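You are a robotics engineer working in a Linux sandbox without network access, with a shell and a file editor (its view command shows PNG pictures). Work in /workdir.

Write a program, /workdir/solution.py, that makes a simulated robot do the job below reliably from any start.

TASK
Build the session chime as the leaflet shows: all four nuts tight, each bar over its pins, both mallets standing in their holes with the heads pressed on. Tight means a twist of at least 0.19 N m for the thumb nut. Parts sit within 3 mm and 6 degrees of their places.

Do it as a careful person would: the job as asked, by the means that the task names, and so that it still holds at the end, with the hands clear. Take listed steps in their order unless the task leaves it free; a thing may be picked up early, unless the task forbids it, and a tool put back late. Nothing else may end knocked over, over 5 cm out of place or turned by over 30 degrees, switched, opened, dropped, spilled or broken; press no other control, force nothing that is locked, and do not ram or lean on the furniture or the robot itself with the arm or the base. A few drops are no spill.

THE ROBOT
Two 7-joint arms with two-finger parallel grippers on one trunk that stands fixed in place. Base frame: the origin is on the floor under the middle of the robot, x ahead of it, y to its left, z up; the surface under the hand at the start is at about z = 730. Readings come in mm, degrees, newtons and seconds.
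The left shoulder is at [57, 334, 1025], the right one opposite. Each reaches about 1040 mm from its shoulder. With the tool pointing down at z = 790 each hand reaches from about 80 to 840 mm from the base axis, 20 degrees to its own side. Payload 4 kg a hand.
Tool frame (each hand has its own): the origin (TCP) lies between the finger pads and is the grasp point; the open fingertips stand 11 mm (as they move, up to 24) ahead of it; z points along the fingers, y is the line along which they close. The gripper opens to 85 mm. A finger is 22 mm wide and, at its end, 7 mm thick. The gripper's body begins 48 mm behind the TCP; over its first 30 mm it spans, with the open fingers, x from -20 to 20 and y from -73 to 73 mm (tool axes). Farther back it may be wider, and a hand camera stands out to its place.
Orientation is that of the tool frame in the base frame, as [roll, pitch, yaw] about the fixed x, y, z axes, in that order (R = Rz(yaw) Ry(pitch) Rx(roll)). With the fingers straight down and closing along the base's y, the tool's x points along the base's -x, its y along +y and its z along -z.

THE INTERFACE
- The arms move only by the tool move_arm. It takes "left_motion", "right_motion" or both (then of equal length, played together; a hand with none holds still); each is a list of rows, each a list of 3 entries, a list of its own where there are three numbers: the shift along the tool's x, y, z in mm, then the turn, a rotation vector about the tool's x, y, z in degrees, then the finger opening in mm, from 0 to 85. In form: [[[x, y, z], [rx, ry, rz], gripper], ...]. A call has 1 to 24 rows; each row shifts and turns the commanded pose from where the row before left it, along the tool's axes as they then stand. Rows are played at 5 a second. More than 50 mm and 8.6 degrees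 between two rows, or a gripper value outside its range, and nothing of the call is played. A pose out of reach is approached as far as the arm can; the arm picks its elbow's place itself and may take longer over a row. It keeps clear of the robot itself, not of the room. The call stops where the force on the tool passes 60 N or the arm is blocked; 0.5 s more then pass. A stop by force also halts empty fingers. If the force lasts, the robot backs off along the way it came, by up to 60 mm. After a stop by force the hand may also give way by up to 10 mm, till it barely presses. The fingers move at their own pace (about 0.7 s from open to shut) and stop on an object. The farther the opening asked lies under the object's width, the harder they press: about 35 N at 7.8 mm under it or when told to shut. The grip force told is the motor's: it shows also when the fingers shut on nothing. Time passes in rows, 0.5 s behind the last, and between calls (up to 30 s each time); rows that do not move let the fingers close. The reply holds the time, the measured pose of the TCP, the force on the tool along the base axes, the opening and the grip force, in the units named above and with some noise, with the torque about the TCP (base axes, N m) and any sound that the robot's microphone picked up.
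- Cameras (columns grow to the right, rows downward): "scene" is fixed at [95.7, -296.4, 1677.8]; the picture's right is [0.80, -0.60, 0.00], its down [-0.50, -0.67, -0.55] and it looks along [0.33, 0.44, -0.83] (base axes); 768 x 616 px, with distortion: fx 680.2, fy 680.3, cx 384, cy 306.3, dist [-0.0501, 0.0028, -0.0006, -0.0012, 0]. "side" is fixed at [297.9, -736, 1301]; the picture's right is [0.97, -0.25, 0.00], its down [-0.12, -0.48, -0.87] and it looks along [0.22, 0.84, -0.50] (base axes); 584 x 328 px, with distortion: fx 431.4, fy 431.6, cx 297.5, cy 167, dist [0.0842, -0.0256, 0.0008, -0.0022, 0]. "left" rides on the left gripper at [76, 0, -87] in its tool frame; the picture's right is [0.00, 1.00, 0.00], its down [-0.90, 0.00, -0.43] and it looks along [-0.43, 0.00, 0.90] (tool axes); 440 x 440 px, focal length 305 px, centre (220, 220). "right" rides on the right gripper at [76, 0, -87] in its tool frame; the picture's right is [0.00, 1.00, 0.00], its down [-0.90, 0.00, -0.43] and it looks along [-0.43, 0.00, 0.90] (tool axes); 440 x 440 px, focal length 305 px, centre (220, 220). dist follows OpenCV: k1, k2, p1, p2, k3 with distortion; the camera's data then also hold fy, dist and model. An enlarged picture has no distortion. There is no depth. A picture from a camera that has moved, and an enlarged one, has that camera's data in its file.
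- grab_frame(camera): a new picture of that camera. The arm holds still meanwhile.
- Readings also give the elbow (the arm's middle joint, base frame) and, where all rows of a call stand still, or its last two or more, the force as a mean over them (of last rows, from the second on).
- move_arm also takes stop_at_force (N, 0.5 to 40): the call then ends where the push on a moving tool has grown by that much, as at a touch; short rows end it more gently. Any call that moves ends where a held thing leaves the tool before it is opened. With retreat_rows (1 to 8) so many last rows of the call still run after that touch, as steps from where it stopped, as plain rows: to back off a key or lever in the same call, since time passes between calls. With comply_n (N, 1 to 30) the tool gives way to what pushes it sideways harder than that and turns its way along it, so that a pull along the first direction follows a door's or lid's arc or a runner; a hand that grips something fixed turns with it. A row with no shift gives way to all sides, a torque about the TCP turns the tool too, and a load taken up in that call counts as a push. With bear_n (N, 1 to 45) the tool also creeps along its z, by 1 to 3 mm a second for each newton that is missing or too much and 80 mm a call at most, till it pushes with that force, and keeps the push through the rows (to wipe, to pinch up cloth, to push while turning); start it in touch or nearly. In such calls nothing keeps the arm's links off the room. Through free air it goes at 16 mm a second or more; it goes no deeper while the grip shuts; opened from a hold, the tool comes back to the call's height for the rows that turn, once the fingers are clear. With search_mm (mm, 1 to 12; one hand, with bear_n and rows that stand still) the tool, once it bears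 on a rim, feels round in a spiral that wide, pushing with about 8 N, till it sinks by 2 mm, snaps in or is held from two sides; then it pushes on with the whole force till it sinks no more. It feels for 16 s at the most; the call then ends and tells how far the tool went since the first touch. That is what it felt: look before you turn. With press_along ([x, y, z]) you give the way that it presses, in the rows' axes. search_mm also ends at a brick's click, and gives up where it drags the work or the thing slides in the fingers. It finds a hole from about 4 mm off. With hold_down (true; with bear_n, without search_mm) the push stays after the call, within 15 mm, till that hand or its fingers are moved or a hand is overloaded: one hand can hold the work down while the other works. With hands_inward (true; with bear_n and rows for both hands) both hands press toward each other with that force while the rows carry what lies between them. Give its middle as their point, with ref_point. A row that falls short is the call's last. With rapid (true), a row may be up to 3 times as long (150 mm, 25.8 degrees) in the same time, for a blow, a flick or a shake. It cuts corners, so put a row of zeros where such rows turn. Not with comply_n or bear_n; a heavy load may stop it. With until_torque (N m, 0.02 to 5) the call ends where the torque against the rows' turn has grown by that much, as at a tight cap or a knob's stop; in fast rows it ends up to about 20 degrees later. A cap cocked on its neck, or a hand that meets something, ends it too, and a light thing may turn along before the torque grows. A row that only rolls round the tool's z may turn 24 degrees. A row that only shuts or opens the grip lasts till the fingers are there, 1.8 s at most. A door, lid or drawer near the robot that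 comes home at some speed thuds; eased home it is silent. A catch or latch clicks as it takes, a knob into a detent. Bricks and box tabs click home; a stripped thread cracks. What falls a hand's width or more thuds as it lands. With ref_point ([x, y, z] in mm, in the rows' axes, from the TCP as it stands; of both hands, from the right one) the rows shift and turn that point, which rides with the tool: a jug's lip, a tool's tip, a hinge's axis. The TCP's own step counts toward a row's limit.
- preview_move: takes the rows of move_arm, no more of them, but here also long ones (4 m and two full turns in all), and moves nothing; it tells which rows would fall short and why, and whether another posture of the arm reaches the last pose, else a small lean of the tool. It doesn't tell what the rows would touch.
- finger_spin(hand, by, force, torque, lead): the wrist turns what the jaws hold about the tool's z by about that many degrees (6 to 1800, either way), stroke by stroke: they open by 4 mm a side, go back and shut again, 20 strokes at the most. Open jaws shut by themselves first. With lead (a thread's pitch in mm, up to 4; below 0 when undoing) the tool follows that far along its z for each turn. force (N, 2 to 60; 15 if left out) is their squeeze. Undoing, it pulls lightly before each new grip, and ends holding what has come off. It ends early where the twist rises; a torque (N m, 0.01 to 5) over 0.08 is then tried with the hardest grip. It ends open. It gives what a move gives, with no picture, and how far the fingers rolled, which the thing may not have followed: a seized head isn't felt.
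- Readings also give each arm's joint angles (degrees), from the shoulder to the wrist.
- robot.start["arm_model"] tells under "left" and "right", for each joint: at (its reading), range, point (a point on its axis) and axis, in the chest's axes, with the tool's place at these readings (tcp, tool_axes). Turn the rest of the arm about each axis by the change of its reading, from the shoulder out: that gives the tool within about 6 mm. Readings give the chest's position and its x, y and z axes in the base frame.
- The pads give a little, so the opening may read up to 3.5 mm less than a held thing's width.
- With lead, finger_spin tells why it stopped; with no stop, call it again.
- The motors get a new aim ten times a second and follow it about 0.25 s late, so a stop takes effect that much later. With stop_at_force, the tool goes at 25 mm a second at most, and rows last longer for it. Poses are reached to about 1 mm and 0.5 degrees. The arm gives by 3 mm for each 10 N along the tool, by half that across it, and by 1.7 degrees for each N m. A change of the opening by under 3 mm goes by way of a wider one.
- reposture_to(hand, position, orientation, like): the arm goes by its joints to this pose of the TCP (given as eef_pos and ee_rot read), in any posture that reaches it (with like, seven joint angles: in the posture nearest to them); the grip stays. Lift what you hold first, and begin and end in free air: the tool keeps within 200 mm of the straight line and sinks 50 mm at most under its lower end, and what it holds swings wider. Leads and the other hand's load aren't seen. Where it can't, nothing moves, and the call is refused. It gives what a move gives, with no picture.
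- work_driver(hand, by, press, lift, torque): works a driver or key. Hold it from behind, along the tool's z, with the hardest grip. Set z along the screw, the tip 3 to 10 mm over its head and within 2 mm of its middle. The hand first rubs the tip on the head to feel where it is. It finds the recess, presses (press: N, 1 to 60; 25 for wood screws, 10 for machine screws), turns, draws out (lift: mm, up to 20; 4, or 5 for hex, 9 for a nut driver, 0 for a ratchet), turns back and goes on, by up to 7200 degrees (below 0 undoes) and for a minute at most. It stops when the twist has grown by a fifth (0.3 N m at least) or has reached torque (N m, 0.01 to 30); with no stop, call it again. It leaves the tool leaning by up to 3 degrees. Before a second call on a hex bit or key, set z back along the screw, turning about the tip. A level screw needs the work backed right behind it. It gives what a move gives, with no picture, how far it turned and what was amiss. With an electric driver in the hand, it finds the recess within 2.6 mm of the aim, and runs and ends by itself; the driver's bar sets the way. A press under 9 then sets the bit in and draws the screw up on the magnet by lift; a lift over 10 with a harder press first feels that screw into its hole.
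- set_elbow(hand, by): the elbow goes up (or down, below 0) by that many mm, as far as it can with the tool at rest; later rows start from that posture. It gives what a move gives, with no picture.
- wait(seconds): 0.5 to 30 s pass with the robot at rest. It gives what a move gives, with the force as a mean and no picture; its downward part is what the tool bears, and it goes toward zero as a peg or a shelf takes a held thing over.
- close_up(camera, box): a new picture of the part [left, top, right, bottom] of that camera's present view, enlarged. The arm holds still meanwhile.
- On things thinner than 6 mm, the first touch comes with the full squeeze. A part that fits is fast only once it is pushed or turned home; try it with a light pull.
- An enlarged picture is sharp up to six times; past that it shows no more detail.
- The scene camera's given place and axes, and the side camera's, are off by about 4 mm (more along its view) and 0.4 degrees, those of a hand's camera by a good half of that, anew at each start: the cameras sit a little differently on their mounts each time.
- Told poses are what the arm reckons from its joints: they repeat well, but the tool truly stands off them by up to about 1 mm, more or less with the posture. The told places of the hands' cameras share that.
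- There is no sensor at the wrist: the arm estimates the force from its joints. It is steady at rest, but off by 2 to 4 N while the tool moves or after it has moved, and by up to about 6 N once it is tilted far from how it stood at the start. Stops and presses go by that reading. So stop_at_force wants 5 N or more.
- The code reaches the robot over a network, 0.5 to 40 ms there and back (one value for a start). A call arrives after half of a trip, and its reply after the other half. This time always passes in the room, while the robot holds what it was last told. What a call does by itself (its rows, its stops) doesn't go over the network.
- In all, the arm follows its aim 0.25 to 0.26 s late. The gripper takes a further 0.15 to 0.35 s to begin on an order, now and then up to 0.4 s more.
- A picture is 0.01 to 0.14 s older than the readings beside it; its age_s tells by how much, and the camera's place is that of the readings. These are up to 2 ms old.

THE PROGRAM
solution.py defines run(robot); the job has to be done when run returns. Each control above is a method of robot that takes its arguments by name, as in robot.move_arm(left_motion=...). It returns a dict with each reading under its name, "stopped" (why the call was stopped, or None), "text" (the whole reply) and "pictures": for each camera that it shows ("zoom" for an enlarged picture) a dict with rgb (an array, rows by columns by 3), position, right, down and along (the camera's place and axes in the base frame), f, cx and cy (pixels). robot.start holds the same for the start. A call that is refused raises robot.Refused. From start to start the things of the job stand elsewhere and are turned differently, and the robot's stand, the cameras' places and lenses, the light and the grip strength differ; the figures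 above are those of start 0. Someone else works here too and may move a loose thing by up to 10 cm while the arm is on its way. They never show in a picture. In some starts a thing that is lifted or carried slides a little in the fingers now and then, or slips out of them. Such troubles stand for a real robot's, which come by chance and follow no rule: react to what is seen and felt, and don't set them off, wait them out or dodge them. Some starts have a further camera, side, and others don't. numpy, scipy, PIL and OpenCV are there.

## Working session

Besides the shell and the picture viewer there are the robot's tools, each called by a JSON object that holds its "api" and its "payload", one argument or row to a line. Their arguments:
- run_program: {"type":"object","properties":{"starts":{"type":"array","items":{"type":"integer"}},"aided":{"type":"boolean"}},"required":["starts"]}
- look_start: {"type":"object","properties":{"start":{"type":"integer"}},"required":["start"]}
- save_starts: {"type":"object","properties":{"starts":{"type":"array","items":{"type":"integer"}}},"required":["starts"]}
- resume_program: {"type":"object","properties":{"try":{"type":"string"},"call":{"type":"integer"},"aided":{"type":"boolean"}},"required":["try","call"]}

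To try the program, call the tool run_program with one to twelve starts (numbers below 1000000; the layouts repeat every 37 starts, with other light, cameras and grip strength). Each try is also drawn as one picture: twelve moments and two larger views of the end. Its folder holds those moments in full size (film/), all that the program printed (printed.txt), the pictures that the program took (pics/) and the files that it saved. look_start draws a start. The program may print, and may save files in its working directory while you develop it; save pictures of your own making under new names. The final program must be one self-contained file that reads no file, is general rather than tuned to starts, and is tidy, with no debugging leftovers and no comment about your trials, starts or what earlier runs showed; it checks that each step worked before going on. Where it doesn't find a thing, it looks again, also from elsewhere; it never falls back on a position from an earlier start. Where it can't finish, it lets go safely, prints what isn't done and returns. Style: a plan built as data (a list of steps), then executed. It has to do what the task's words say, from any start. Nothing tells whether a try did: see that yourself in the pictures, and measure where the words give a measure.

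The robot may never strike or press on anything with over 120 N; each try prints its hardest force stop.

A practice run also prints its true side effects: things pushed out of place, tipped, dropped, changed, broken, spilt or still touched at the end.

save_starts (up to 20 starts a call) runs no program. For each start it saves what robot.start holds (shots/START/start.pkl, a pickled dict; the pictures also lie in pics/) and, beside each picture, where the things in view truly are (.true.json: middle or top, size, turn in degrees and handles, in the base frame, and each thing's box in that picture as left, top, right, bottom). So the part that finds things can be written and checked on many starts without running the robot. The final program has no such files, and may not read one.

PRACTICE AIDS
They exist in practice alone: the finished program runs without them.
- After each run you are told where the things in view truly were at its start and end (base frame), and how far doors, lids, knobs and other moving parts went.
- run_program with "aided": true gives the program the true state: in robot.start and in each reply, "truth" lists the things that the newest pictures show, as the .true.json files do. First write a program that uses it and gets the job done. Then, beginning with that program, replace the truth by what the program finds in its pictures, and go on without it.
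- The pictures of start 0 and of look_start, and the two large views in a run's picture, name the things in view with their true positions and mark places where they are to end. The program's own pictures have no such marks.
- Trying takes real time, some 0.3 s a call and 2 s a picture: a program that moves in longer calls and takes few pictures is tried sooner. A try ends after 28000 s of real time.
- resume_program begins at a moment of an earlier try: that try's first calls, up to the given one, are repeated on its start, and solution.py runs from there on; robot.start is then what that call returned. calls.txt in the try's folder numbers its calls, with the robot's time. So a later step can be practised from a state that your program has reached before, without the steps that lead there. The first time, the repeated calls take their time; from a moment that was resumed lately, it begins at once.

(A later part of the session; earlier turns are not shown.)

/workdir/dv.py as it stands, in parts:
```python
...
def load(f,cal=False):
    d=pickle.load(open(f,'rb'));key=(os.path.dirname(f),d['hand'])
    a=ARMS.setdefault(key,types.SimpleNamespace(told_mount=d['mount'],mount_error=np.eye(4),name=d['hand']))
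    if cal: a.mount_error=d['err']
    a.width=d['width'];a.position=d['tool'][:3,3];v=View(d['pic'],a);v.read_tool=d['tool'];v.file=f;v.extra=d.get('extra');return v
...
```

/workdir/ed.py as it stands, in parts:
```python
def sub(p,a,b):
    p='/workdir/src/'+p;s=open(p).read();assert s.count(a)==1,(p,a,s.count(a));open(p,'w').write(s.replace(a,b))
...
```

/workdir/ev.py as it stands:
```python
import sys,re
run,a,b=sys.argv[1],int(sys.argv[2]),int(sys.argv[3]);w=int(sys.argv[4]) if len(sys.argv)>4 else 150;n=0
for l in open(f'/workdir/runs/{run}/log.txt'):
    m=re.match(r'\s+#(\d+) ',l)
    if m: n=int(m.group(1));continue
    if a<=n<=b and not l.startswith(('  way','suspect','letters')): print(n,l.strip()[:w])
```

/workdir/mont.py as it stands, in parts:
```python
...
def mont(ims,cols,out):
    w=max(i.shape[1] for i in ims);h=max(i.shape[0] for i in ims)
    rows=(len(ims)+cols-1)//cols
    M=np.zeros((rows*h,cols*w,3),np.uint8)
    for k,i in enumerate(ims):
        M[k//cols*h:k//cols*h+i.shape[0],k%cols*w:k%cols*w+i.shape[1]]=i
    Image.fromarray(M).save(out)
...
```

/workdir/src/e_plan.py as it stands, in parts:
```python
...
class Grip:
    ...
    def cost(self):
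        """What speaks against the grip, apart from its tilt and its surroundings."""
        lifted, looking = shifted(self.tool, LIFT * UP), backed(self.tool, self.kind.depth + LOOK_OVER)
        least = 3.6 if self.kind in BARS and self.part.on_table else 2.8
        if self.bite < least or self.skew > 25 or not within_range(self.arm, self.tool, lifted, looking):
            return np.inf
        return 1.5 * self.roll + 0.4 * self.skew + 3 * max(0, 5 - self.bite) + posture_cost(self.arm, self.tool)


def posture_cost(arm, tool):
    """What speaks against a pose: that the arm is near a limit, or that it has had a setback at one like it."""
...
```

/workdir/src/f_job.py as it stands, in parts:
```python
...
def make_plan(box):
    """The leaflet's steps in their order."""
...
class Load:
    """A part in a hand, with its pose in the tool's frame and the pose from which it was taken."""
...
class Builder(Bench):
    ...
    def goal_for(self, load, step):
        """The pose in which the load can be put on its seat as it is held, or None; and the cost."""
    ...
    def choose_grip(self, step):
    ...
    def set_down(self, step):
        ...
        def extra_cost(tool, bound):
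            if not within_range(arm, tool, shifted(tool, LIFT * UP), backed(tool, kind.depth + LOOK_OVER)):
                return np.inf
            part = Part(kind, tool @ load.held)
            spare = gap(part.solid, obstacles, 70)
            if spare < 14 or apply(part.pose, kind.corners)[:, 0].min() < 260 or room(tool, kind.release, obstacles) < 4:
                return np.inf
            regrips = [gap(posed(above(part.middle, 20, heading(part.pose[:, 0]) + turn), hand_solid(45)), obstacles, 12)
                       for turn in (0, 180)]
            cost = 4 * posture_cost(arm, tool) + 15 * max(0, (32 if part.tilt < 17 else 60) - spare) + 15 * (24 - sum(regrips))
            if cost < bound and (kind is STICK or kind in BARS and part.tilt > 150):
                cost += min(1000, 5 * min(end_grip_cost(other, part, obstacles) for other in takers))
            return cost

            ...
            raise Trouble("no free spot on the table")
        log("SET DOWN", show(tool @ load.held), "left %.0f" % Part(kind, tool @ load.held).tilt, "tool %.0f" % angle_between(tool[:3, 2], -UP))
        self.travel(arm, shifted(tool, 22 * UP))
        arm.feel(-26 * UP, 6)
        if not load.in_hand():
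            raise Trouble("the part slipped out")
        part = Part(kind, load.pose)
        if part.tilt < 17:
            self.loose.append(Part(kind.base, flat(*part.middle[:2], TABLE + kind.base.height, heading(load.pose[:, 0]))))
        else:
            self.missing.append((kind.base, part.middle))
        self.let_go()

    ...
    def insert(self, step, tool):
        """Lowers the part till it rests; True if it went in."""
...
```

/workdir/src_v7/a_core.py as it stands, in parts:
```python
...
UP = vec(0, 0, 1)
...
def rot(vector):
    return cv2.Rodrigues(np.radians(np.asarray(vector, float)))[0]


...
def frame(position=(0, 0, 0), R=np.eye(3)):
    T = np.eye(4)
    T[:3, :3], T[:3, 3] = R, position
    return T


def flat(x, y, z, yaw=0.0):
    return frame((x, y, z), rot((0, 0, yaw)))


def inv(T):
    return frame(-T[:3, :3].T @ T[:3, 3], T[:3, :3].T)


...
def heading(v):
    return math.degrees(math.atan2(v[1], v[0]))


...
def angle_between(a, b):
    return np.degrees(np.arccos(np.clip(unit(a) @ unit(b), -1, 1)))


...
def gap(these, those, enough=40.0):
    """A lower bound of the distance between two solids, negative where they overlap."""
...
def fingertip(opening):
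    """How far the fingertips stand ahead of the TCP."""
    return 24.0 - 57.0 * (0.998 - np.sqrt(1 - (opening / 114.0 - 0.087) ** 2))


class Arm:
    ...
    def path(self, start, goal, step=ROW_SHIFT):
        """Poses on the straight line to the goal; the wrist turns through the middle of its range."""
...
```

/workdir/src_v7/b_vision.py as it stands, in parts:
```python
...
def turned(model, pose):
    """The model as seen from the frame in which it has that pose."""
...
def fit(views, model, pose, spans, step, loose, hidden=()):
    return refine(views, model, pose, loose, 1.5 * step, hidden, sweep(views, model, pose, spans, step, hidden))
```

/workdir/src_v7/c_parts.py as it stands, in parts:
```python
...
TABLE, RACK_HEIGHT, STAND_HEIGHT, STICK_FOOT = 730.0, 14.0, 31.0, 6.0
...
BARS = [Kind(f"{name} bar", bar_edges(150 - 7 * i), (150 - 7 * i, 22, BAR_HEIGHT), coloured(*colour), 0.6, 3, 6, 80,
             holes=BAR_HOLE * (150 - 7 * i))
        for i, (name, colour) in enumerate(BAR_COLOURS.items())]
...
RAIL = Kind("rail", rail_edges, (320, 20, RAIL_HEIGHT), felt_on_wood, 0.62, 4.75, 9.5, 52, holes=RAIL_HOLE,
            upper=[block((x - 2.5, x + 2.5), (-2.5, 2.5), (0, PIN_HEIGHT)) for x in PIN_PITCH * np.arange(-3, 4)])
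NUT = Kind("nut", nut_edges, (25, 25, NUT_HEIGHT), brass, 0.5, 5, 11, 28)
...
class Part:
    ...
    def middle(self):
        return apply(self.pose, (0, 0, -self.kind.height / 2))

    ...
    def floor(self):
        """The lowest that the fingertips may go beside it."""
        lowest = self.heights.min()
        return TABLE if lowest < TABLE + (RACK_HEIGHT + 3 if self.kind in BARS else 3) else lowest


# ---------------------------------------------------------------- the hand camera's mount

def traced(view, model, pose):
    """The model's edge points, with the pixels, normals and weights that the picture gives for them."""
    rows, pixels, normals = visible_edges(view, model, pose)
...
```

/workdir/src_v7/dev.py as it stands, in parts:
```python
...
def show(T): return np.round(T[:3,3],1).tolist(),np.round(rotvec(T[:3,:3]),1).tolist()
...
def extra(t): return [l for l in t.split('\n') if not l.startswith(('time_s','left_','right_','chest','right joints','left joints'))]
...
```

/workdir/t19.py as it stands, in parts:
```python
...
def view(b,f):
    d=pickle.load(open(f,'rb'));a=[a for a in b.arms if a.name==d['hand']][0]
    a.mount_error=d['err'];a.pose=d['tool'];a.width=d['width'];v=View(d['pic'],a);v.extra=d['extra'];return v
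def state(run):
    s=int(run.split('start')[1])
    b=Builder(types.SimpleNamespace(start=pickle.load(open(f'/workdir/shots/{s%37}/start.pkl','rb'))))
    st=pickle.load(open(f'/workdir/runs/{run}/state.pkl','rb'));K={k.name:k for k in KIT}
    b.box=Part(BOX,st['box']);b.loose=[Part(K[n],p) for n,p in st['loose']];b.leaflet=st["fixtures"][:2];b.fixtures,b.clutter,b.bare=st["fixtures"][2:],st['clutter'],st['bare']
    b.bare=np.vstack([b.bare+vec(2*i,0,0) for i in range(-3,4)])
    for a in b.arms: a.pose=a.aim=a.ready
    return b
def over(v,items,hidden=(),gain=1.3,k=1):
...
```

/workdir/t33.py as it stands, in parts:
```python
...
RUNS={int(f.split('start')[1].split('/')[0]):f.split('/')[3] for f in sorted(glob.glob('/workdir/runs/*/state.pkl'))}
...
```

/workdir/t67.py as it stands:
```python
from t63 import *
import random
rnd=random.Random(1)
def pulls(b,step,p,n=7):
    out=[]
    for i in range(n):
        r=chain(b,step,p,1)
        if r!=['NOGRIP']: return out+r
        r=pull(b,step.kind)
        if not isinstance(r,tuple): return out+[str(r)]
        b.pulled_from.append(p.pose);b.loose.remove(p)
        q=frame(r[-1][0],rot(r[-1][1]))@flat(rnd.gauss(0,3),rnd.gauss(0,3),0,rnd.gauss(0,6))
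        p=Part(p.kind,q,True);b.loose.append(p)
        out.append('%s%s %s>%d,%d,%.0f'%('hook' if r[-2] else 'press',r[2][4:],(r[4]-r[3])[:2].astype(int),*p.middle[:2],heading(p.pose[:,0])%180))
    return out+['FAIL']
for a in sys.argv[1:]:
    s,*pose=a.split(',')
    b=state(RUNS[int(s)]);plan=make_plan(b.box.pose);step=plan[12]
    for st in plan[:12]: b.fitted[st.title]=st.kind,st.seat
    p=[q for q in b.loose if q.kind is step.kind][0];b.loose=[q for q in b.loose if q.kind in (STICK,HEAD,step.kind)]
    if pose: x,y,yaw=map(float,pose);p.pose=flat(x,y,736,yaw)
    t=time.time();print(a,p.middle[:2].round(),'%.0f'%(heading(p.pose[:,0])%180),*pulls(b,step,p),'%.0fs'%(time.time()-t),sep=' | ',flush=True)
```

```bash
cd /workdir; python3 ev.py 027_start2 44 50 200; grep -n "held 0.6[0-4]" -B8 runs/02[257]_start*/log.txt | grep -E "GRIP rail|held 0.6" | cut -c1-220 | head -30; cat > t68.py <<'EOF'
from t19 import *
b=state('027_start2');ims=[]
for f in sorted(glob.glob('/workdir/runs/027_start2/v00[56]*_held.pkl')+glob.glob('/workdir/runs/027_start2/v005*_sight.pkl')):
    v=view(b,f);print(f)
    if 'held' in f:
        pads = v.tool @ frame((0, 0, fingertip(RAIL.grip) - RAIL.band / 2));held=v.extra[1];roll=math.degrees(math.asin(held[1,2]));print(roll)
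        for turn in np.linspace(0, -roll, 1 + int(abs(roll) / 2.5)):
            attitude = frame(R=rot((turn, 0, 0))) @ inv(pads) @ v.tool @ held
            pose, share = fit([v], turned(RAIL.edges, attitude), pads, (6,1,3,0,4,1.4),1.0,(1.1,.5,.6,.8,.7,.6));print(turn,share,show(inv(pads)@pose))
            ims.append(over(v,[(RAIL.edges,pose@attitude)]))
    else: ims.append(over(v,[(RAIL.edges,v.extra[1])]))
mont(ims[-4:],2,'/workdir/v/a.png')
EOF
python3 t68.py; cat /tmp/a.txt | tail -3
```

```text
47 calibration left [[0.84, 0.89, 0.85, 0.88], [0.37, 0.26, 0.44, 0.23]]
47 box right ([653.3, 29.9, 766.1], [0.0, 0.0, -88.7]) bias [-0.14 -0.29  0.11]
47 box left ([653.5, 30.5, 765.6], [0.0, -0.0, -88.7]) bias [ 0.14  0.29 -0.39]
47 stock 17 [('yell', 534, 329, 750, 0.87), ('purp', 575, 336, 750, 0.86), ('nut', 418, -62, 745, 0.83), ('blue', 658, 351, 750, 0.83), ('nut', 531, -348, 745, 0.83), ('pink', 471, 145, 736, 0.83), ('nut
47 GRIP rail 1 left ([770.1, 8.0, 741.8], [-0.0, 0.0, 89.9]) cost 42 tilt 40 roll 0 skew 0 bite 9.1 off 0 shy 0.0 of 3130 left 0
runs/022_start13/log.txt:560:held 0.63 ([-0.2, -0.0, 0.2], [-0.0, 0.3, -0.0]) H [0.2, -0.0, 6.0]
runs/022_start45/log.txt:505:held 0.61 ([-0.1, -0.0, 0.5], [0.1, 0.6, 0.0]) H [-0.5, 0.0, 6.5]
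runs/022_start45/log.txt:509:held 0.63 ([0.1, 0.0, -0.0], [-0.1, 0.4, 0.0]) H [-0.5, 0.0, 6.5]
runs/025_start17/log.txt:717:held 0.64 ([-0.0, -0.0, 0.1], [0.0, -0.4, 0.0]) H [-1.0, -0.1, 6.3]
runs/025_start2/log.txt:70:held 0.63 ([-0.7, -0.3, 1.0], [-0.2, -0.3, 0.1]) H [2.2, -0.0, 16.7]
runs/025_start2/log.txt:73:held 0.64 ([-1.1, -0.0, 1.1], [-0.1, -0.1, 0.1]) H [1.1, -0.0, 17.8]
runs/025_start2/log.txt:80:held 0.64 ([-0.4, -0.0, 0.3], [-0.0, 0.0, 0.1]) H [0.7, -0.0, 18.1]
runs/025_start2/log.txt:88:held 0.63 ([0.8, -0.0, -0.4], [-0.1, -0.1, 0.1]) H [1.5, -0.0, 17.7]
runs/025_start2/log.txt:94:held 0.63 ([0.1, 0.0, -0.0], [-0.0, 0.0, 0.0]) H [1.5, 0.0, 17.7]
runs/025_start4/log.txt:151:held 0.64 ([-0.1, -0.1, 0.2], [-0.1, 0.6, 0.3]) H [0.5, -0.2, 16.4]
runs/027_start2/log.txt:70:held 0.60 ([-1.8, 0.3, 1.8], [-0.0, -0.3, -0.0]) H [0.5, -0.0, 18.7]
runs/027_start7/log.txt:559:held 0.62 ([-0.4, -0.1, 0.5], [-0.1, -0.4, -0.0]) H [-0.3, -0.1, 6.0]
runs/027_start8/log.txt:513:held 0.64 ([-0.5, -0.0, 0.6], [0.2, 0.4, 0.0]) H [-0.4, 0.1, 6.2]
runs/027_start8/log.txt:517:held 0.63 ([-0.1, -0.1, 0.0], [-0.1, 0.2, 0.0]) H [-0.5, 0.0, 6.2]
/workdir/runs/027_start2/v0052_sight.pkl
/workdir/runs/027_start2/v0054_sight.pkl
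/workdir/runs/027_start2/v0057_sight.pkl
/workdir/runs/027_start2/v0061_held.pkl
6.3953489089857076e-09
0.0 0.6018125576890031 ([-1.8, 0.3, 1.8], [-0.0, -0.3, -0.0])
3,941,405,79 | [941. 405.] | 79 | hook 34 [ 62 -13]>975,394,41 | press 46 [-47  43]>926,431,43 | l c-44 t34 | place t34 m16 | 27s
3,911,402,113 | [911. 402.] | 113 | hook 28 [-20 -28]>896,395,123 | hook 40 [34  3]>908,403,130 | hook 40 [33  6]>917,413,160 | l c-62 t28 | place t28 m16 | 45s
3,888,494,116 | [888. 494.] | 116 | hook 28 [57 28]>918,509,161 | press 40 [ 14 -63]>930,443,159 | l c-43 t34 | place t34 m16 | 36s
```

View /workdir/v/a.png

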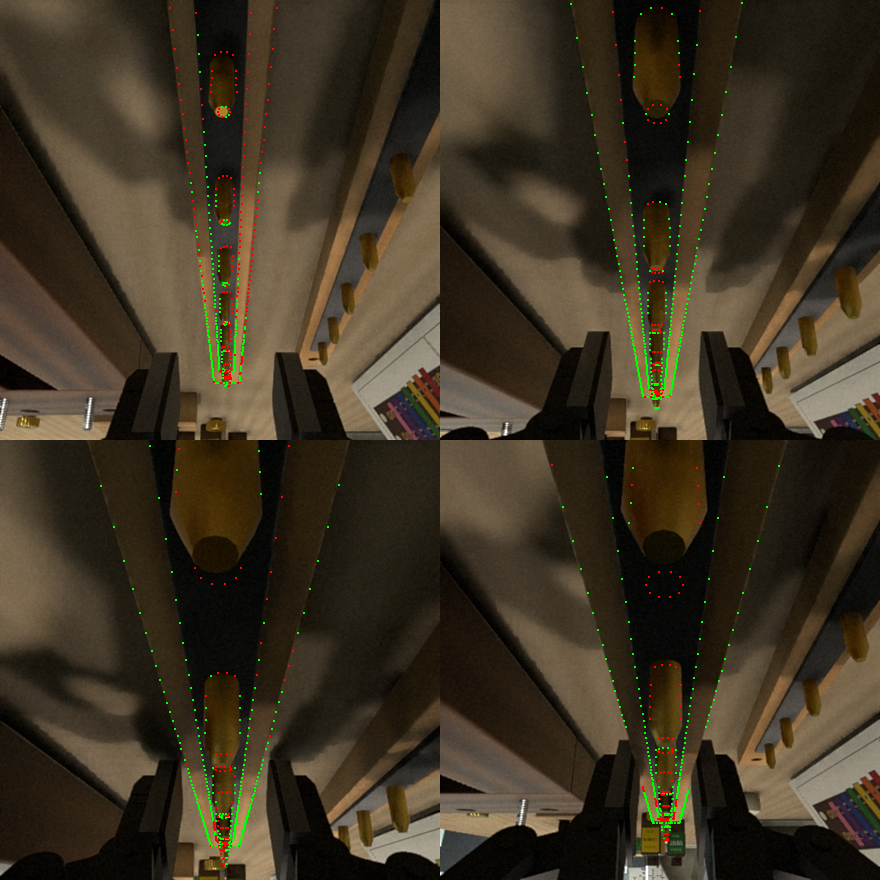

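```bash
cd /workdir; cat t50.py; cat t51.py; cat t33.py | head -8; pgrep -fa "t67" 
```

```text
# plan feasibility on all recorded stock lists
from t33 import *
import t18
sel=[int(a) for a in sys.argv[1:]] or sorted(RUNS)
seen=set()
for s in sel:
    if s%37 in seen or s not in RUNS: continue
    seen.add(s%37)
    b=state(RUNS[s]);out=[];t=time.time()
    for step in make_plan(b.box.pose):
        L=[];t18.log=lambda *a:L.append(a)
        g=b.choose_grip(step)
        if g is None:
            out.append('NONE:'+step.title[:4]);p=[p for p in b.loose if p.kind is step.kind]
            if p: b.loose.remove(p[0])
        else:
            direct=b.goal_for(Load(g.arm,g.kind,g.held,g.tool@g.held),step)[0] is not None
            out.append(g.arm.name[0]+L[-1][-1].split()[1]+('' if direct else 'D'));b.loose.remove(g.part)
        b.fitted[step.title]=step.kind,step.seat
    print(s,' '.join(out),'%.0fs'%(time.time()-t),flush=True)
# fake righting: part lying somewhere, plan grip + set_down chain without a robot
from t33 import *
import t18,random
class Stop(Exception): pass
def chain(b,step,p,n=4):
    out=[]
    for _ in range(n):
        b.loose=[q for q in b.loose if q.kind is not step.kind]+[p]
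        L=[];t18.log=lambda *a:L.append(a)
        g=b.choose_grip(step)
        if g is None: return out+['NOGRIP']
        b.loose.remove(p);arm=g.arm;arm.pose=arm.aim=shifted(g.tool,30*UP)
        out.append('%s c%s t%.0f'%(arm.name[0],L[-1][-1].split()[1],angle_between(g.tool[:3,2],-UP)))
        b.load=Load(arm,g.kind,g.held,g.tool@g.held)
        def travel(a,goal):
            carried=posed(g.held,g.kind.solid);sh=np.vstack([hand_solid(30),carried])
            goals,m=safe_way(a,goal,sh,sh,np.vstack([b.obstacles(a),TABLE_TOP]));raise Stop(goal,m)
        b.travel=travel
        if b.goal_for(b.load,step)[0] is not None:
            try: b.place(step)
            except Stop as e: return out+['place t%.0f m%.0f'%(angle_between(e.args[0][:3,2],-UP),e.args[1])]
        try: b.set_down(step)
        except Trouble as e: return out+[str(e)]
        except Stop as e:
            q=Part(g.kind,shifted(e.args[0],-22*UP)@g.held);k=step.kind
            out.append('set t%.0f left %.0f m%.0f'%(angle_between(e.args[0][:3,2],-UP),q.tilt,e.args[1]))
            if q.tilt<max(k.rights,10): p=Part(k,flat(*q.middle[:2],TABLE+k.height,heading(q.pose[:,0])),q.tilt>17)
            elif k.round:
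                t=90 if q.tilt<103 else 180
                p=Part(k,frame((*q.middle[:2],TABLE+(k.width if t==90 else k.height)/2),rot((0,0,heading(q.pose[:,2])))@rot((0,t,0)))@frame((0,0,k.height/2)),True)
            else: p=Part(k,frame((*q.middle[:2],TABLE),rot((0,0,heading(q.pose[:,0])))@rot((180,0,0))),True)
    return out
if __name__=='__main__':
  rnd=random.Random(int(sys.argv[3]))
  for i in range(int(sys.argv[2])):
    s=rnd.choice([0,1,3,4,5,6,7,8,9,10,11,12,13,15,16,17,18,19]);b=state(RUNS[s]);plan=make_plan(b.box.pose)
    step=rnd.choice([st for st in plan if sys.argv[1] in st.kind.name]);k=step.kind
    for st in plan[:plan.index(step)]:
        b.fitted[st.title]=st.kind,st.seat;b.loose.remove([q for q in b.loose if q.kind is st.kind][0])
    src=rnd.choice([q for q in b.loose if q.kind is k]).middle;goal=apply(b.box.pose,step.seat[:3,3])
    for _ in range(200):
        xy=(src+rnd.random()*(goal-src))[:2]+vec(rnd.gauss(0,40),rnd.gauss(0,40));yaw=rnd.uniform(0,360)
        t=90 if k is STICK or not k.round else rnd.choice((90,180))
        if k.round: p=Part(k,frame((*xy,TABLE+(k.width if t==90 else k.height)/2),rot((0,0,yaw))@rot((0,t,0)))@frame((0,0,k.height/2)),True)
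        else: p=Part(k,frame((*xy,TABLE+k.width/2),rot((0,0,heading(b.box.pose[:,0])+rnd.gauss(0,40)))@rot((rnd.choice((90,-90)),0,0)))@frame((0,0,k.height/2)),True)
        if k in BARS: t=180;p=Part(k,frame((*xy,TABLE),rot((0,0,yaw))@rot((180,0,0))),True)
        if gap(p.solid,b.solids())>15: break
    t0=time.time();r=chain(b,step,p)
    print(s,k.name[:6],xy.round(),'yaw %.0f t%d'%(yaw,t),' | '.join(r),'%.0fs'%(time.time()-t0),flush=True)
from t19 import *
RUNS={int(f.split('start')[1].split('/')[0]):f.split('/')[3] for f in sorted(glob.glob('/workdir/runs/*/state.pkl'))}
if __name__=='__main__':
  im=np.full((900,1300,3),255,'u1')
  def px(x,y): return int(650-y),int(1100-x)
  for s,run in RUNS.items():
    b=state(run)
    for p in b.loose+[b.box]:
```

```bash
cd /workdir; cat > /tmp/e2.py <<'EOF'
import sys; sys.path.insert(0,'/workdir')
from ed import *
sub('e_plan.py','''        return 1.5 * self.roll + 0.4 * self.skew + 3 * max(0, 5 - self.bite) + posture_cost(self.arm, self.tool)
''','''        # A camera that stands low over a long part cannot tell well where along it the fingers are.
        grazing = 0 if self.kind.round else max(0, 70 - (inv(self.held) @ self.arm.told_mount)[2, 3])
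        return (1.5 * self.roll + 0.4 * self.skew + 3 * max(0, 5 - self.bite) + 1.2 * grazing
                + posture_cost(self.arm, self.tool))
''')
sub('f_job.py','''            spare = gap(part.solid, obstacles, 70)
''','''            spare = gap(np.vstack([part.solid, part.upright().solid]), obstacles, 70)
''')
sub('f_job.py','''            self.loose.append(Part(kind.base, flat(*part.middle[:2], TABLE + kind.base.height, heading(load.pose[:, 0]))))
''','''            self.loose.append(part.upright())
''')
sub('c_parts.py','''        return TABLE if lowest < TABLE + (RACK_HEIGHT + 3 if self.kind in BARS else 3) else lowest
''','''        return TABLE if lowest < TABLE + (RACK_HEIGHT + 3 if self.kind in BARS else 3) else lowest

    def upright(self):
        """The part as it would stand on the table here, the right way up."""
        kind = self.kind.base
        return Part(kind, flat(*self.middle[:2], TABLE + kind.height, heading(self.pose[:, 0])))
''')
EOF
python3 /tmp/e2.py; cat > t69.py <<'EOF'
from t33 import *
import t18
seen=set()
for s in [int(a) for a in sys.argv[1:]] or sorted(RUNS):
    if s%37 in seen: continue
    seen.add(s%37)
    b=state(RUNS[s]);out=[];t=time.time()
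    for step in make_plan(b.box.pose)[:13]:
        if step.kind is not NUT:
            L=[];t18.log=lambda *a:L.append(a)
            g=b.choose_grip(step)
            if g is None: out.append('NONE');continue
            direct=b.goal_for(Load(g.arm,g.kind,g.held,g.tool@g.held),step)[0] is not None
            out.append('%s%s%s(t%.0f r%.0f e%.0f)'%(g.arm.name[0],L[-1][-1].split()[1],'' if direct else 'D',angle_between(g.tool[:3,2],-UP),g.roll,(inv(g.held)@g.arm.told_mount)[2,3]));b.loose.remove(g.part)
        b.fitted[step.title]=step.kind,step.seat
    print(s,*[o for i,o in enumerate(out) if i<2 or '(t0 ' not in o],'%.0fs'%(time.time()-t),flush=True)
EOF
(timeout 550 python3 t67.py 3,1001,412,90 3,990,420,110 > /tmp/a.txt 2>&1 &); timeout 500 python3 t69.py; cat /tmp/a.txt
```

```text
0 l17(t0 r0 e102) l17(t0 r0 e102) 4s
1 l10(t0 r0 e102) l20(t5 r2 e108) l18(t9 r0 e95) 3s
2 l45(t28 r0 e128) l49(t17 r12 e116) l24(t5 r3 e109) 4s
3 l22(t5 r0 e108) l50(t13 r13 e105) l26(t5 r5 e105) l39(t9 r8 e100) NONE 3s
4 r16(t0 r0 e102) r39(t9 r8 e106) l41(t9 r9 e102) l58(t17 r17 e104) 3s
5 r19(t0 r0 e102) l20(t5 r0 e108) l36(t22 r0 e130) 4s
6 l15(t0 r0 e102) l31(t5 r5 e101) 3s
7 l11(t0 r0 e102) r17(t0 r0 e102) NONE 4s
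8 l20(t0 r0 e102) l33(t5 r4 e107) NONE 4s
9 r13(t0 r0 e102) l20(t5 r0 e108) l57(t34 r0 e136) 3s
10 r21(t5 r0 e108) l39(t13 r9 e114) l36(t13 r0 e123) 4s
11 l19(t0 r0 e102) l20(t5 r0 e108) l35(t5 r5 e103) 3s
12 r20(t0 r0 e102) r16(t0 r0 e102) 3s
13 l10(t0 r0 e102) r19(t9 r0 e113) 3s
14 r9(t0 r0 e102) r28(t9 r3 e113) l31(t5 r5 e106) 3s
15 l24(t0 r0 e101) l33(t9 r6 e111) 4s
16 l14(t0 r0 e102) l22(t0 r0 e102) 4s
17 r11(t0 r0 e102) l33(t9 r7 e111) NONE 3s
18 r10(t0 r0 e102) r14(t0 r0 e102) l40(t9 r7 e112) 3s
19 r12(t0 r0 e102) l13(t0 r0 e102) 3s
3,1001,412,90 | [1001.  412.] | 90 | hook 52 [-62   0]>960,412,128 | hook 40 [-61  -9]>940,396,161 | l c-50 t28 | place t28 m16 | 12s
3,990,420,110 | [990. 420.] | 110 | hook 46 [-58 -22]>962,410,149 | l c-15 t40 | set t34 left 6 m16 | 7s
```

```bash
cd /workdir; cat src/b_vision.py; sed -n 1,120p src/c_parts.py
```

```text
# ---------------------------------------------------------------- pictures

# Lightness, and two axes of hue that count more than it does.
CONTRASTS = np.float32([[0.333, 0.333, 0.333], [0.816, -0.816, 0], [0.471, 0.471, -0.943]])


class View:
    """One picture of a hand's camera, with what is needed to measure in it."""

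    def __init__(self, picture, arm):
        self.picture, self.rgb, self.arm = picture, picture["rgb"], arm
        self.f, self.centre = picture["f"], vec(picture["cx"], picture["cy"]) - 0.5
        self.tool = frame(arm.position, camera_frame(picture)[:3, :3] @ arm.told_mount[:3, :3].T)
        self.told, self.opening = self.tool @ arm.told_mount, arm.width
        self.tone = np.log(self.rgb.astype(np.float32) + 14)
        self.slopes = {}
        self.masks = {}

    @property
    def camera(self):
        return self.told @ self.arm.mount_error

    def project(self, points, camera=None):
        seen = apply(inv(self.camera if camera is None else camera), points)
        return self.centre + self.f * seen[..., :2] / np.maximum(seen[..., 2:], 5)

    def rays(self, pixels):
        flat_rays = (np.asarray(pixels, float) - self.centre) / self.f
        return np.concatenate([flat_rays, np.ones_like(flat_rays[..., :1])], -1) @ self.camera[:3, :3].T

    def on_level(self, pixels, z):
        rays, eye = self.rays(pixels), self.camera[:3, 3]
        return eye + rays * (z - eye[2]) / np.minimum(rays[..., 2:], -1e-3)

    def scale(self, point):
        """Pixels to a millimetre at that point."""
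        return self.f / max(apply(inv(self.camera), point)[2], 20)

    def clear(self):
        """Where the picture is not covered by the hand's own fingers."""
        if "hand" not in self.masks:
            mask = np.ones(self.rgb.shape[:2], np.uint8)
            for solid in finger_solids(self.opening):
                self.blank(mask, apply(self.tool, solid))
            mask[:2], mask[-2:], mask[:, :2], mask[:, -2:] = 0, 0, 0, 0
            self.masks["hand"] = mask
        return self.masks["hand"]

    def free_of(self, blocks):
        """Where the picture shows none of the blocks."""
        mask = np.ones(self.rgb.shape[:2], np.uint8)
        for points in block_corners(blocks, 1.5):
            self.blank(mask, points)
        return mask

    def blank(self, mask, points):
        hull = cv2.convexHull(np.clip(self.project(points), -9000, 9000).astype(np.int32))
        cv2.fillConvexPoly(mask, hull, 0)

    def sees(self, pixels):
        return sample(self.clear(), pixels, cv2.INTER_NEAREST) > 0

    def edge_strength(self, pixels, normals, signs, blur):
        """How sharply the colour steps across each pixel along its normal.

        Where signs is 1, only a step to a lighter tone counts.
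        """
        blur = round(blur, 1)
        if blur not in self.slopes:
            smooth = cv2.GaussianBlur(self.tone @ CONTRASTS.T, (0, 0), blur)
            self.slopes[blur] = [cv2.Sobel(smooth, cv2.CV_32F, *order, scale=0.32 * np.hypot(blur, 0.9))
                                 for order in ((1, 0), (0, 1))]
        gx, gy = (sample(slope, pixels) for slope in self.slopes[blur])
        nx, ny = normals[..., :1], normals[..., 1:]
        across, along = gx * nx + gy * ny, gy * nx - gx * ny
        size = lambda g: np.sqrt(np.einsum("...k,...k->...", g, g))
        strength = np.maximum(size(across) - 0.7 * size(along), 0)
        return strength * ((signs == 0) | (across[..., 0] > 0))


def sample(image, pixels, way=cv2.INTER_LINEAR):
    pixels = np.asarray(pixels, np.float32)
    shape, count = pixels.shape[:-1], pixels.size // 2
    grid = np.zeros((count // 1024 + 1, 1024, 2), np.float32)
    grid.reshape(-1, 2)[:count] = pixels.reshape(-1, 2)
    values = cv2.remap(image, grid, None, way, borderMode=cv2.BORDER_CONSTANT)
    return values.reshape(-1, *image.shape[2:])[:count].reshape(shape + image.shape[2:])


def finger_solids(opening):
    """Convex pieces, a little oversize, that enclose the gripper as its camera sees it."""
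    tip, half = fingertip(opening), opening / 2
    solids = [corners((-22, 22), (-45, 45), (-70, -44))]
    for side in (-1, 1):
        y = lambda *values: [side * (half + v) for v in values]
        solids.append(corners((-12, 12), y(-1, 8), (tip + 1.5, tip - 40)))
        solids.append(corners((-9, 9), y(0, 16), (tip - 6, tip - 45)))
        solids.append(np.vstack([corners((-15, 15), y(0, 27), (tip - 37, tip - 58)),
                                 corners((-21, 21), (side * 8, side * 75), (-50, -70))]))
    return solids


# ---------------------------------------------------------------- edge models
# A model is a function of the eye's place in the part's frame. It returns the part's visible
# edges, one row for each sample: point, direction across the edge, sign and weight.

def edge_rows(points, across, sign, weight):
    rows = np.empty((len(points), 8))
    rows[:, :3], rows[:, 3:6], rows[:, 6], rows[:, 7] = points, across, sign, weight
    return rows


def line(a, b, sign=0, weight=1.0, gap=4.0):
    a, b = np.asarray(a, float), np.asarray(b, float)
    count = max(2, int(np.linalg.norm(b - a) / gap))
    return edge_rows(a + np.outer((np.arange(count) + 0.5) / count, b - a), unit(b - a), sign, weight)


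def ring(x, y, z, radius, sign=0, weight=1.0, count=20):
    """A level circle; with sign 1 it is darker inside, with -1 lighter."""
    t = (np.arange(count) + 0.5) * 2 * np.pi / count
    out = np.column_stack([np.cos(t), np.sin(t), 0 * t])
    return edge_rows(vec(x, y, z) + radius * out, np.cross(UP, out) * (sign or 1), abs(sign), weight)


def near_half(rows, eye):
    centre = rows[:, :3].mean(0)
    out = rows[:, :3] - centre
    return rows[((eye - rows[:, :3]) * out).sum(1) > 0.25 * np.linalg.norm(out[0]) * np.linalg.norm((eye - centre)[:2])]


def flanks(x, y, z0, z1, radius, eye, sign=0, weight=1.0, gap=2.0):
    """The two outline edges of an upright cylinder."""
    toward = (eye - (x, y, 0))[:2]
    distance = np.linalg.norm(toward)
    if distance < 3 * radius:
        return np.empty((0, 8))
    rows = []
    for side in (-1, 1):
        foot = vec(x, y, 0) + radius * direction(heading(toward) + side * np.degrees(np.arccos(radius / distance)))
        ends = (foot + z0 * UP, foot + z1 * UP)[::side]
        rows.append(line(*ends, sign, weight, gap))
    return np.vstack(rows)


def outline(x0, x1, y0, y1, z, sign=0, weight=1.0, gap=4.0):
    points = [(x0, y0, z), (x1, y0, z), (x1, y1, z), (x0, y1, z)]
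    return np.vstack([line(points[i], points[(i + 1) % 4], sign, weight, gap / (1 + i % 2)) for i in range(4)])


def skirt(x0, x1, y0, y1, z, eye, weight=0.5, gap=4.0):
    """The lower edges of those sides of a block that face the eye."""
    rows = outline(x0, x1, y0, y1, z, 0, weight, gap)
    out, sight = np.cross(rows[:, 3:6], UP), unit(eye - rows[:, :3])
    return rows[(out * sight).sum(1) > 0.12]


def slab(length, width, height, eye, weight=1.0):
    """The visible edges of a block; those round its top count most, unless it is seen from the side."""
    def from_above(y, depth):
        return lambda eye: np.vstack([outline(-length / 2, length / 2, -y, y, 0, weight=weight),
                                      skirt(-length / 2, length / 2, -y, y, -depth, eye, 0.3)])
    if eye[2] > 0.45 * abs(eye[1]):
        return from_above(width / 2, height)(eye)
    if -eye[2] - height > 0.45 * abs(eye[1]):
        return turned(from_above(width / 2, height), frame((0, 0, -height), rot((180, 0, 0))))(eye)
    side = math.copysign(1, eye[1])
    return turned(from_above(height / 2, width), frame((0, side * width / 2, -height / 2), rot((-90 * side, 0, 0))))(eye)


def lathed(drums, rings):
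    """The model of a turned part. drums: radius, bottom, top and the weight of the flanks."""
    rings, (radii, bottoms, tops, _) = np.vstack(rings), np.array(drums, float).T

    def edges(eye):
        rows = np.vstack([rings] + [flanks(0, 0, low + 1, high - 1, radius, eye, 0, weight, max(1.5, (high - low) / 20))
                                    for radius, low, high, weight in drums])
        way = rows[:, None, :3] + unit(eye - rows[:, None, :3]) * vec(1.5, 3, 6, 9, 13, 18)[:, None]
        radius, z = np.hypot(way[..., :1], way[..., 1:2]), way[..., 2:]
        return rows[~((radius < radii - 0.2) & (z > bottoms) & (z < tops)).any((1, 2))]
    return edges


def barrel(profile, bore):
    """The model of a convex turned part with a bore underneath. profile: radius, height and the weight of the crease there."""
    radii, heights, _ = np.array(profile, float).T
    normals = unit(np.column_stack([-np.diff(np.pad(heights, 1, "edge")), np.diff(np.pad(radii, 1))]))

    def edges(eye):
        rows = [ring(0, 0, heights[-1], bore, 1)] if unit(eye)[2] < -0.3 else []
        for i, (radius, z, crease) in enumerate(profile):
            circle = ring(0, 0, z, radius, count=36)
            out, sight = circle[:, :3] * (1, 1, 0) / radius, eye - circle[:, :3]
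            above, below = [((radial * out + axial * UP) * sight).sum(1) > 0 for radial, axial in normals[i:i + 2]]
            circle[:, 7] = np.where(above != below, max(crease, 0.6), crease * above)
            rows.append(circle[circle[:, 7] > 0])
            radial, axial = normals[i]
            grazing = (radius * radial - axial * (eye[2] - z)) / (radial * math.hypot(*eye[:2]) + 1e-9)
            for side in (-1, 1) if i and abs(grazing) < 0.9 else ():
                out = direction(heading(eye) + side * math.degrees(math.acos(grazing)))
                weight = 0.8 * math.hypot(*unit(eye)[:2])
                rows.append(line(radii[i - 1] * out + heights[i - 1] * UP, radius * out + z * UP, 0, weight, 1.5))
        return np.vstack(rows)
    return edges


def turned(model, pose):
    """The model as seen from the frame in which it has that pose."""
    def edges(eye):
        rows = model(apply(inv(pose), eye)).copy()
        rows[:, :3], rows[:, 3:6] = apply(pose, rows[:, :3]), rows[:, 3:6] @ pose[:3, :3].T
        return rows
    return edges


# ---------------------------------------------------------------- fitting

def nudged(pose, change):
    return pose @ frame(change[:3], rot(change[3:]))


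def visible_edges(view, model, pose, hidden=()):
    """The model's samples in the picture: rows, pixels and the normals there."""
    rows = model(apply(inv(pose), view.camera[:3, 3]))
    points = apply(pose, rows[:, :3])
    pixels = view.project(points)
    tangents = unit(view.project(points + 0.2 * rows[:, 3:6] @ pose[:3, :3].T) - pixels)
    keep = view.sees(pixels) & (apply(inv(view.camera), points)[:, 2] > 20)
    if len(hidden) and keep.any():
        keep[keep] = ~shaded(points[keep], view.camera[:3, 3], hidden)
    return rows[keep], pixels[keep], np.column_stack([-tangents[keep, 1], tangents[keep, 0]])


def saturate(strength):
    return strength ** 2 / (strength ** 2 + 0.09 ** 2)


def pixel_motion(view, pose, points):
    """How the points' pixels move with each of the pose's six freedoms."""
    base = view.project(apply(pose, points))
    return np.stack([(view.project(apply(nudged(pose, 0.01 * e), points)) - base) / 0.01 for e in np.eye(6)], -1)


def sweep(views, model, pose, spans, step, hidden=()):
    """The best pose on a grid of shifts and turns; spans gives the reach of each freedom."""
    levers = np.sqrt((model(vec(0, 0, 1000))[:, :3] ** 2 @ (1 - np.eye(3))).max(0))
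    steps = np.r_[step, step, step, np.degrees(step / levers)]
    grid = np.array(list(itertools.product(*[np.arange(-round(span / s), round(span / s) + 1) * s
                                             for span, s in zip(spans, steps)])))
    total = np.zeros(len(grid))
    for view in views:
        rows, pixels, normals = visible_edges(view, model, pose, hidden)
        if len(rows) < 4:
            continue
        some = slice(None, None, max(1, min(len(rows) * len(grid) // 400000, len(rows) // 45)))
        rows, pixels, normals = rows[some], pixels[some], normals[some]
        motion = np.float32(pixel_motion(view, pose, rows[:, :3]).reshape(-1, 6).T)
        blur = np.clip(0.45 * step * view.scale(pose[:3, 3]), 0.8, 4)
        for first in range(0, len(grid), 2000):
            moved = np.float32(pixels) + (np.float32(grid[first:first + 2000]) @ motion).reshape(-1, len(rows), 2)
            strength = view.edge_strength(moved, np.float32(normals), rows[:, 6], blur)
            total[first:first + 2000] += saturate(strength) @ rows[:, 7] * some.step
    return nudged(pose, grid[np.argmax(total)])


def edge_offsets(view, rows, pixels, normals, reach):
    """How far along its normal the picture's edge lies from each sample, and how clear it is."""
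    steps = np.arange(-np.ceil(2 * reach) - 1, np.ceil(2 * reach) + 2) / 2
    tangents = np.column_stack([normals[:, 1], -normals[:, 0]])
    spots = pixels[:, None] + steps[:, None] * normals[:, None]
    profile = sum(view.edge_strength(spots + k * tangents[:, None], normals[:, None], rows[:, 6:7], 0.9)
                  for k in (-1, 0, 1)) / 3
    left, middle, right = profile[:, :-2], profile[:, 1:-1], profile[:, 2:]
    merit = np.sqrt(middle) * (middle >= left) * (middle > right) * np.exp(-(steps[1:-1] / reach) ** 2)
    best = (np.arange(len(rows)), merit.argmax(1))
    bend = np.minimum(left[best] - 2 * middle[best] + right[best], -1e-9)
    offsets = steps[1:-1][best[1]] + np.clip(0.25 * (left[best] - right[best]) / bend, -0.3, 0.3)
    return offsets, saturate(middle[best]) * (merit[best] > 0)


def refine(views, model, pose, loose, reach=1.5, hidden=(), start=None, rounds=6):
    """Moves the pose, from the start if one is given, till the model's edges lie on those in the pictures.

    loose tells how far each freedom may plausibly be off. Returns the pose and the share
    of the visible edges that were found where the model has them.
    """
    loose, share = np.maximum(np.asarray(loose, float), 1e-4), 0.0
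    lead = np.eye(4) if start is None else inv(pose) @ start
    change = np.r_[lead[:3, 3], rotvec(lead[:3, :3])]
    for width in reach * vec(1, 1, 0.6, 0.4, 0.3, 0.3)[::6 // rounds]:
        H, g = np.diag(loose ** -2), -change * loose ** -2
        found = count = 0.0
        for view in views:
            now = nudged(pose, change)
            rows, pixels, normals = visible_edges(view, model, now, hidden)
            if len(rows) < 4:
                continue
            span = max(1.6, width * view.scale(now[:3, 3]))
            offsets, clarity = edge_offsets(view, rows, pixels, normals, span)
            J = np.einsum("nak,na->nk", pixel_motion(view, now, rows[:, :3]), normals)
            weights = rows[:, 7] * clarity / (1 + (offsets / (0.5 * span)) ** 2)
            H, g = H + (J.T * weights) @ J, g + (J.T * weights) @ offsets
            found += (rows[:, 7] * clarity * (np.abs(offsets) < 0.7 * span)).sum()
            count += rows[:, 7].sum()
        change += np.linalg.solve(H, g)
        share = found / max(count, 25)
    return nudged(pose, change), share


def fit(views, model, pose, spans, step, loose, hidden=()):
    return refine(views, model, pose, loose, 1.5 * step, hidden, sweep(views, model, pose, spans, step, hidden))


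# ---------------------------------------------------------------- the kit
# Each part's frame lies in the middle of its top face, x along its length.

TABLE, RACK_HEIGHT, STAND_HEIGHT, STICK_FOOT = 730.0, 14.0, 31.0, 6.0
BOX_HEIGHT, SLOT_DEPTH, STUD_HEIGHT, HOLE_DEPTH = 36.0, 27.0, 20.0, 24.0
STUDS = [(x, side * y) for side in (1, -1) for x, y in ((-164.3, 43.4), (127.2, 27.8))]
MALLET_HOLES = [(168.4, 30.0), (168.4, -30.0)]
RAIL_HEIGHT, RAIL_HOLE, FELT, PIN_PITCH, PIN_HEIGHT = 12.0, 146.0, 1.5, 36.0, 15.0
BAR_HEIGHT, BAR_HOLE = 6.0, 0.2765
NUT_HEIGHT, HEAD_HEIGHT, STICK_LENGTH, TENON = 15.0, 22.0, 147.0, 12.0
LEAFLET_WIDTH, LEAFLET_HEIGHT, LEAFLET_LEAN = 420.6, 300.0, 30.0
PAD_OPENING = 40.0
TABLE_TOP = block((150, 1300), (-1000, 1000), (TABLE - 40, TABLE))
WALLS = np.vstack([block((-300, 1300), side * vec(HAND_ROOM, 1000), (0, 2000)) for side in (-1, 1)])


def stud_edges(x, y, eye, lowest=2.0):
    return np.vstack([ring(x, y, STUD_HEIGHT, 2.0, count=14), flanks(x, y, lowest, STUD_HEIGHT - 2, 3.05, eye)])


def box_edges(eye):
    rim = outline(-186.2, 186.2, -61.7, 61.7, -0.5, weight=0.6)
    far = (np.cross(rim[:, 3:6], UP) * (eye - rim[:, :3])).sum(1) < 0
    rim[~far, 7] = 0.15
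    rows = [rim, outline(-144.2, 106.9, -15.9, 15.9, 0, weight=0.1),
            skirt(-186.2, 186.2, -61.7, 61.7, 0.5 - BOX_HEIGHT, eye, 0.15)]
    rows += [ring(x, y, 0, 6.7, 1, count=28) for x, y in MALLET_HOLES]
    return np.vstack(rows + [stud_edges(x, y, eye) for x, y in STUDS])


def rail_edges(eye):
    rows, rise = [slab(320, 19.8, RAIL_HEIGHT, eye, 0.7)], unit(eye[1:])[1]
    pins = PIN_PITCH * np.arange(-3, 4)
    if rise > 0.3:
        rows += [outline(-124, 124, -5, 5, FELT, 1)] + [ring(x, 0, 0, 3.4, 1) for x in (-RAIL_HOLE, RAIL_HOLE)]
        rows += [near_half(ring(x, 0, FELT, 2.5, count=12), eye) for x in pins]
    if rise > -0.6:
        lowest = 3 - 12 * min(rise, 0)
        rows += [ring(x, 0, PIN_HEIGHT + 0.3, 1.2, weight=0.6, count=10) for x in pins]
        rows += [flanks(x, 0, lowest, 11, 2.5, eye, gap=2 if rise > 0.3 else 1) for x in pins]
    return np.vstack(rows)


def bar_edges(length):
    def edges(eye):
        rise = unit(eye[1:])[1]
        holes = [ring(side * BAR_HOLE * length, 0, -BAR_HEIGHT * (rise < 0), 3.25, 1) for side in (-1, 1) if abs(rise) > 0.3]
        return np.vstack([slab(length, 22, BAR_HEIGHT, eye)] + holes)
    return edges


nut_edges = lathed([(12.5, -10, 0, 0.5), (7.25, -NUT_HEIGHT, -9, 0.5)],
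                   [ring(0, 0, 0, 11.8, count=36), ring(0, 0, 0, 3.3, 1, 1.5), ring(0, 0, -10, 12.5, 0, 0.6, 36),
                    ring(0, 0, -NUT_HEIGHT, 7.25, count=24), ring(0, 0, -NUT_HEIGHT, 4.1, 0, 0.7)])
head_edges = barrel([(8.8, 0, 0), (11.8, -1.8, 1), (13.4, -5.8, 0), (13.4, -16.2, 0), (11.8, -20.2, 0.4), (8.8, -22, 0.6)], 3.3)
stick_edges = lathed([(3, -TENON, -2, 1), (4.45, -74.4, -TENON, 1), (5.45, -STICK_LENGTH, -74.4, 1)],
                     [ring(0, 0, 0, 2.0, count=14), ring(0, 0, -TENON, 4.45, weight=0.5),
                      ring(0, 0, -74.4, 5.45, count=24), ring(0, 0, -STICK_LENGTH, 5.0, count=24)])


def leaflet_edges(eye):
    """The leaflet's frame lies in the middle of its lower edge; it leans toward x."""
    side, top = vec(0, LEAFLET_WIDTH / 2, 0), rot((0, LEAFLET_LEAN, 0)) @ UP * 0.8 * LEAFLET_HEIGHT
    return np.vstack([line(-side, side), line(-side, top - side), line(side, top + side)])


def pad_edges(eye):
    """The light side faces of the finger pads, in the tool's frame, at PAD_OPENING."""
    rows = []
    for side in (-1, 1):
        rows += [line((11, side * y, -13), (11, side * y, 18), gap=1.5) for y in (21.68, 26.64)]
        rows += [line((11, side * 22, z), (11, side * 26.3, z), gap=0.6) for z in (-14.15, 19.7)]
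    return np.vstack(rows)


# Colours are lightness, redness and yellowness as seen against the table's. A colour test
# gives about 1 for the part and 0 for the table.

def coloured(*colour):
    size = lambda c: np.linalg.norm(c * vec(0.12, 1, 1), axis=-1)
    return lambda seen: 1 - size(seen - vec(*colour)) / size(vec(*colour))


def walnut(seen):
    tint = cv2.GaussianBlur(seen, (0, 0), 2) @ vec(0, 1.5, -1)
    return np.minimum(tint / 0.13, 3 - tint / 0.13) * (seen[..., 1] > -0.06)


def black(seen):
    return seen[..., 0] / -1.1


def felt_on_wood(seen):
    dark_line = cv2.morphologyEx(seen[..., 0], cv2.MORPH_BLACKHAT, np.ones((11, 11), np.uint8))
    return np.minimum(dark_line / 0.8, cv2.dilate(seen[..., 2], np.ones((7, 7), np.uint8)) / 0.14)


def paper(seen):
    return np.maximum(coloured(0.2, -0.1, -0.22)(seen), (0.3 * seen[..., 0] - seen[..., 2]) / 0.25)


beech = coloured(0.15, 0.1, 0.18)


def brass(seen):
    return np.maximum(coloured(0.2, 0.07, 0.57)(seen), seen[..., 0] / 0.6)


class Kind:
    """A sort of part: its looks, its bulk and how it is gripped.

    The pads centre on the waist and the fingertips reach to the depth; both count from the top.
    Its bulk is one block from the depth of the body down, and the upper blocks.
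    The mouths are the points underneath that have to meet their pins or holes.
    It counts as seen where the share of its edges that a picture shows is at least sure.
    Let go on the table with a tilt of up to rights, it falls upright.
    """
```

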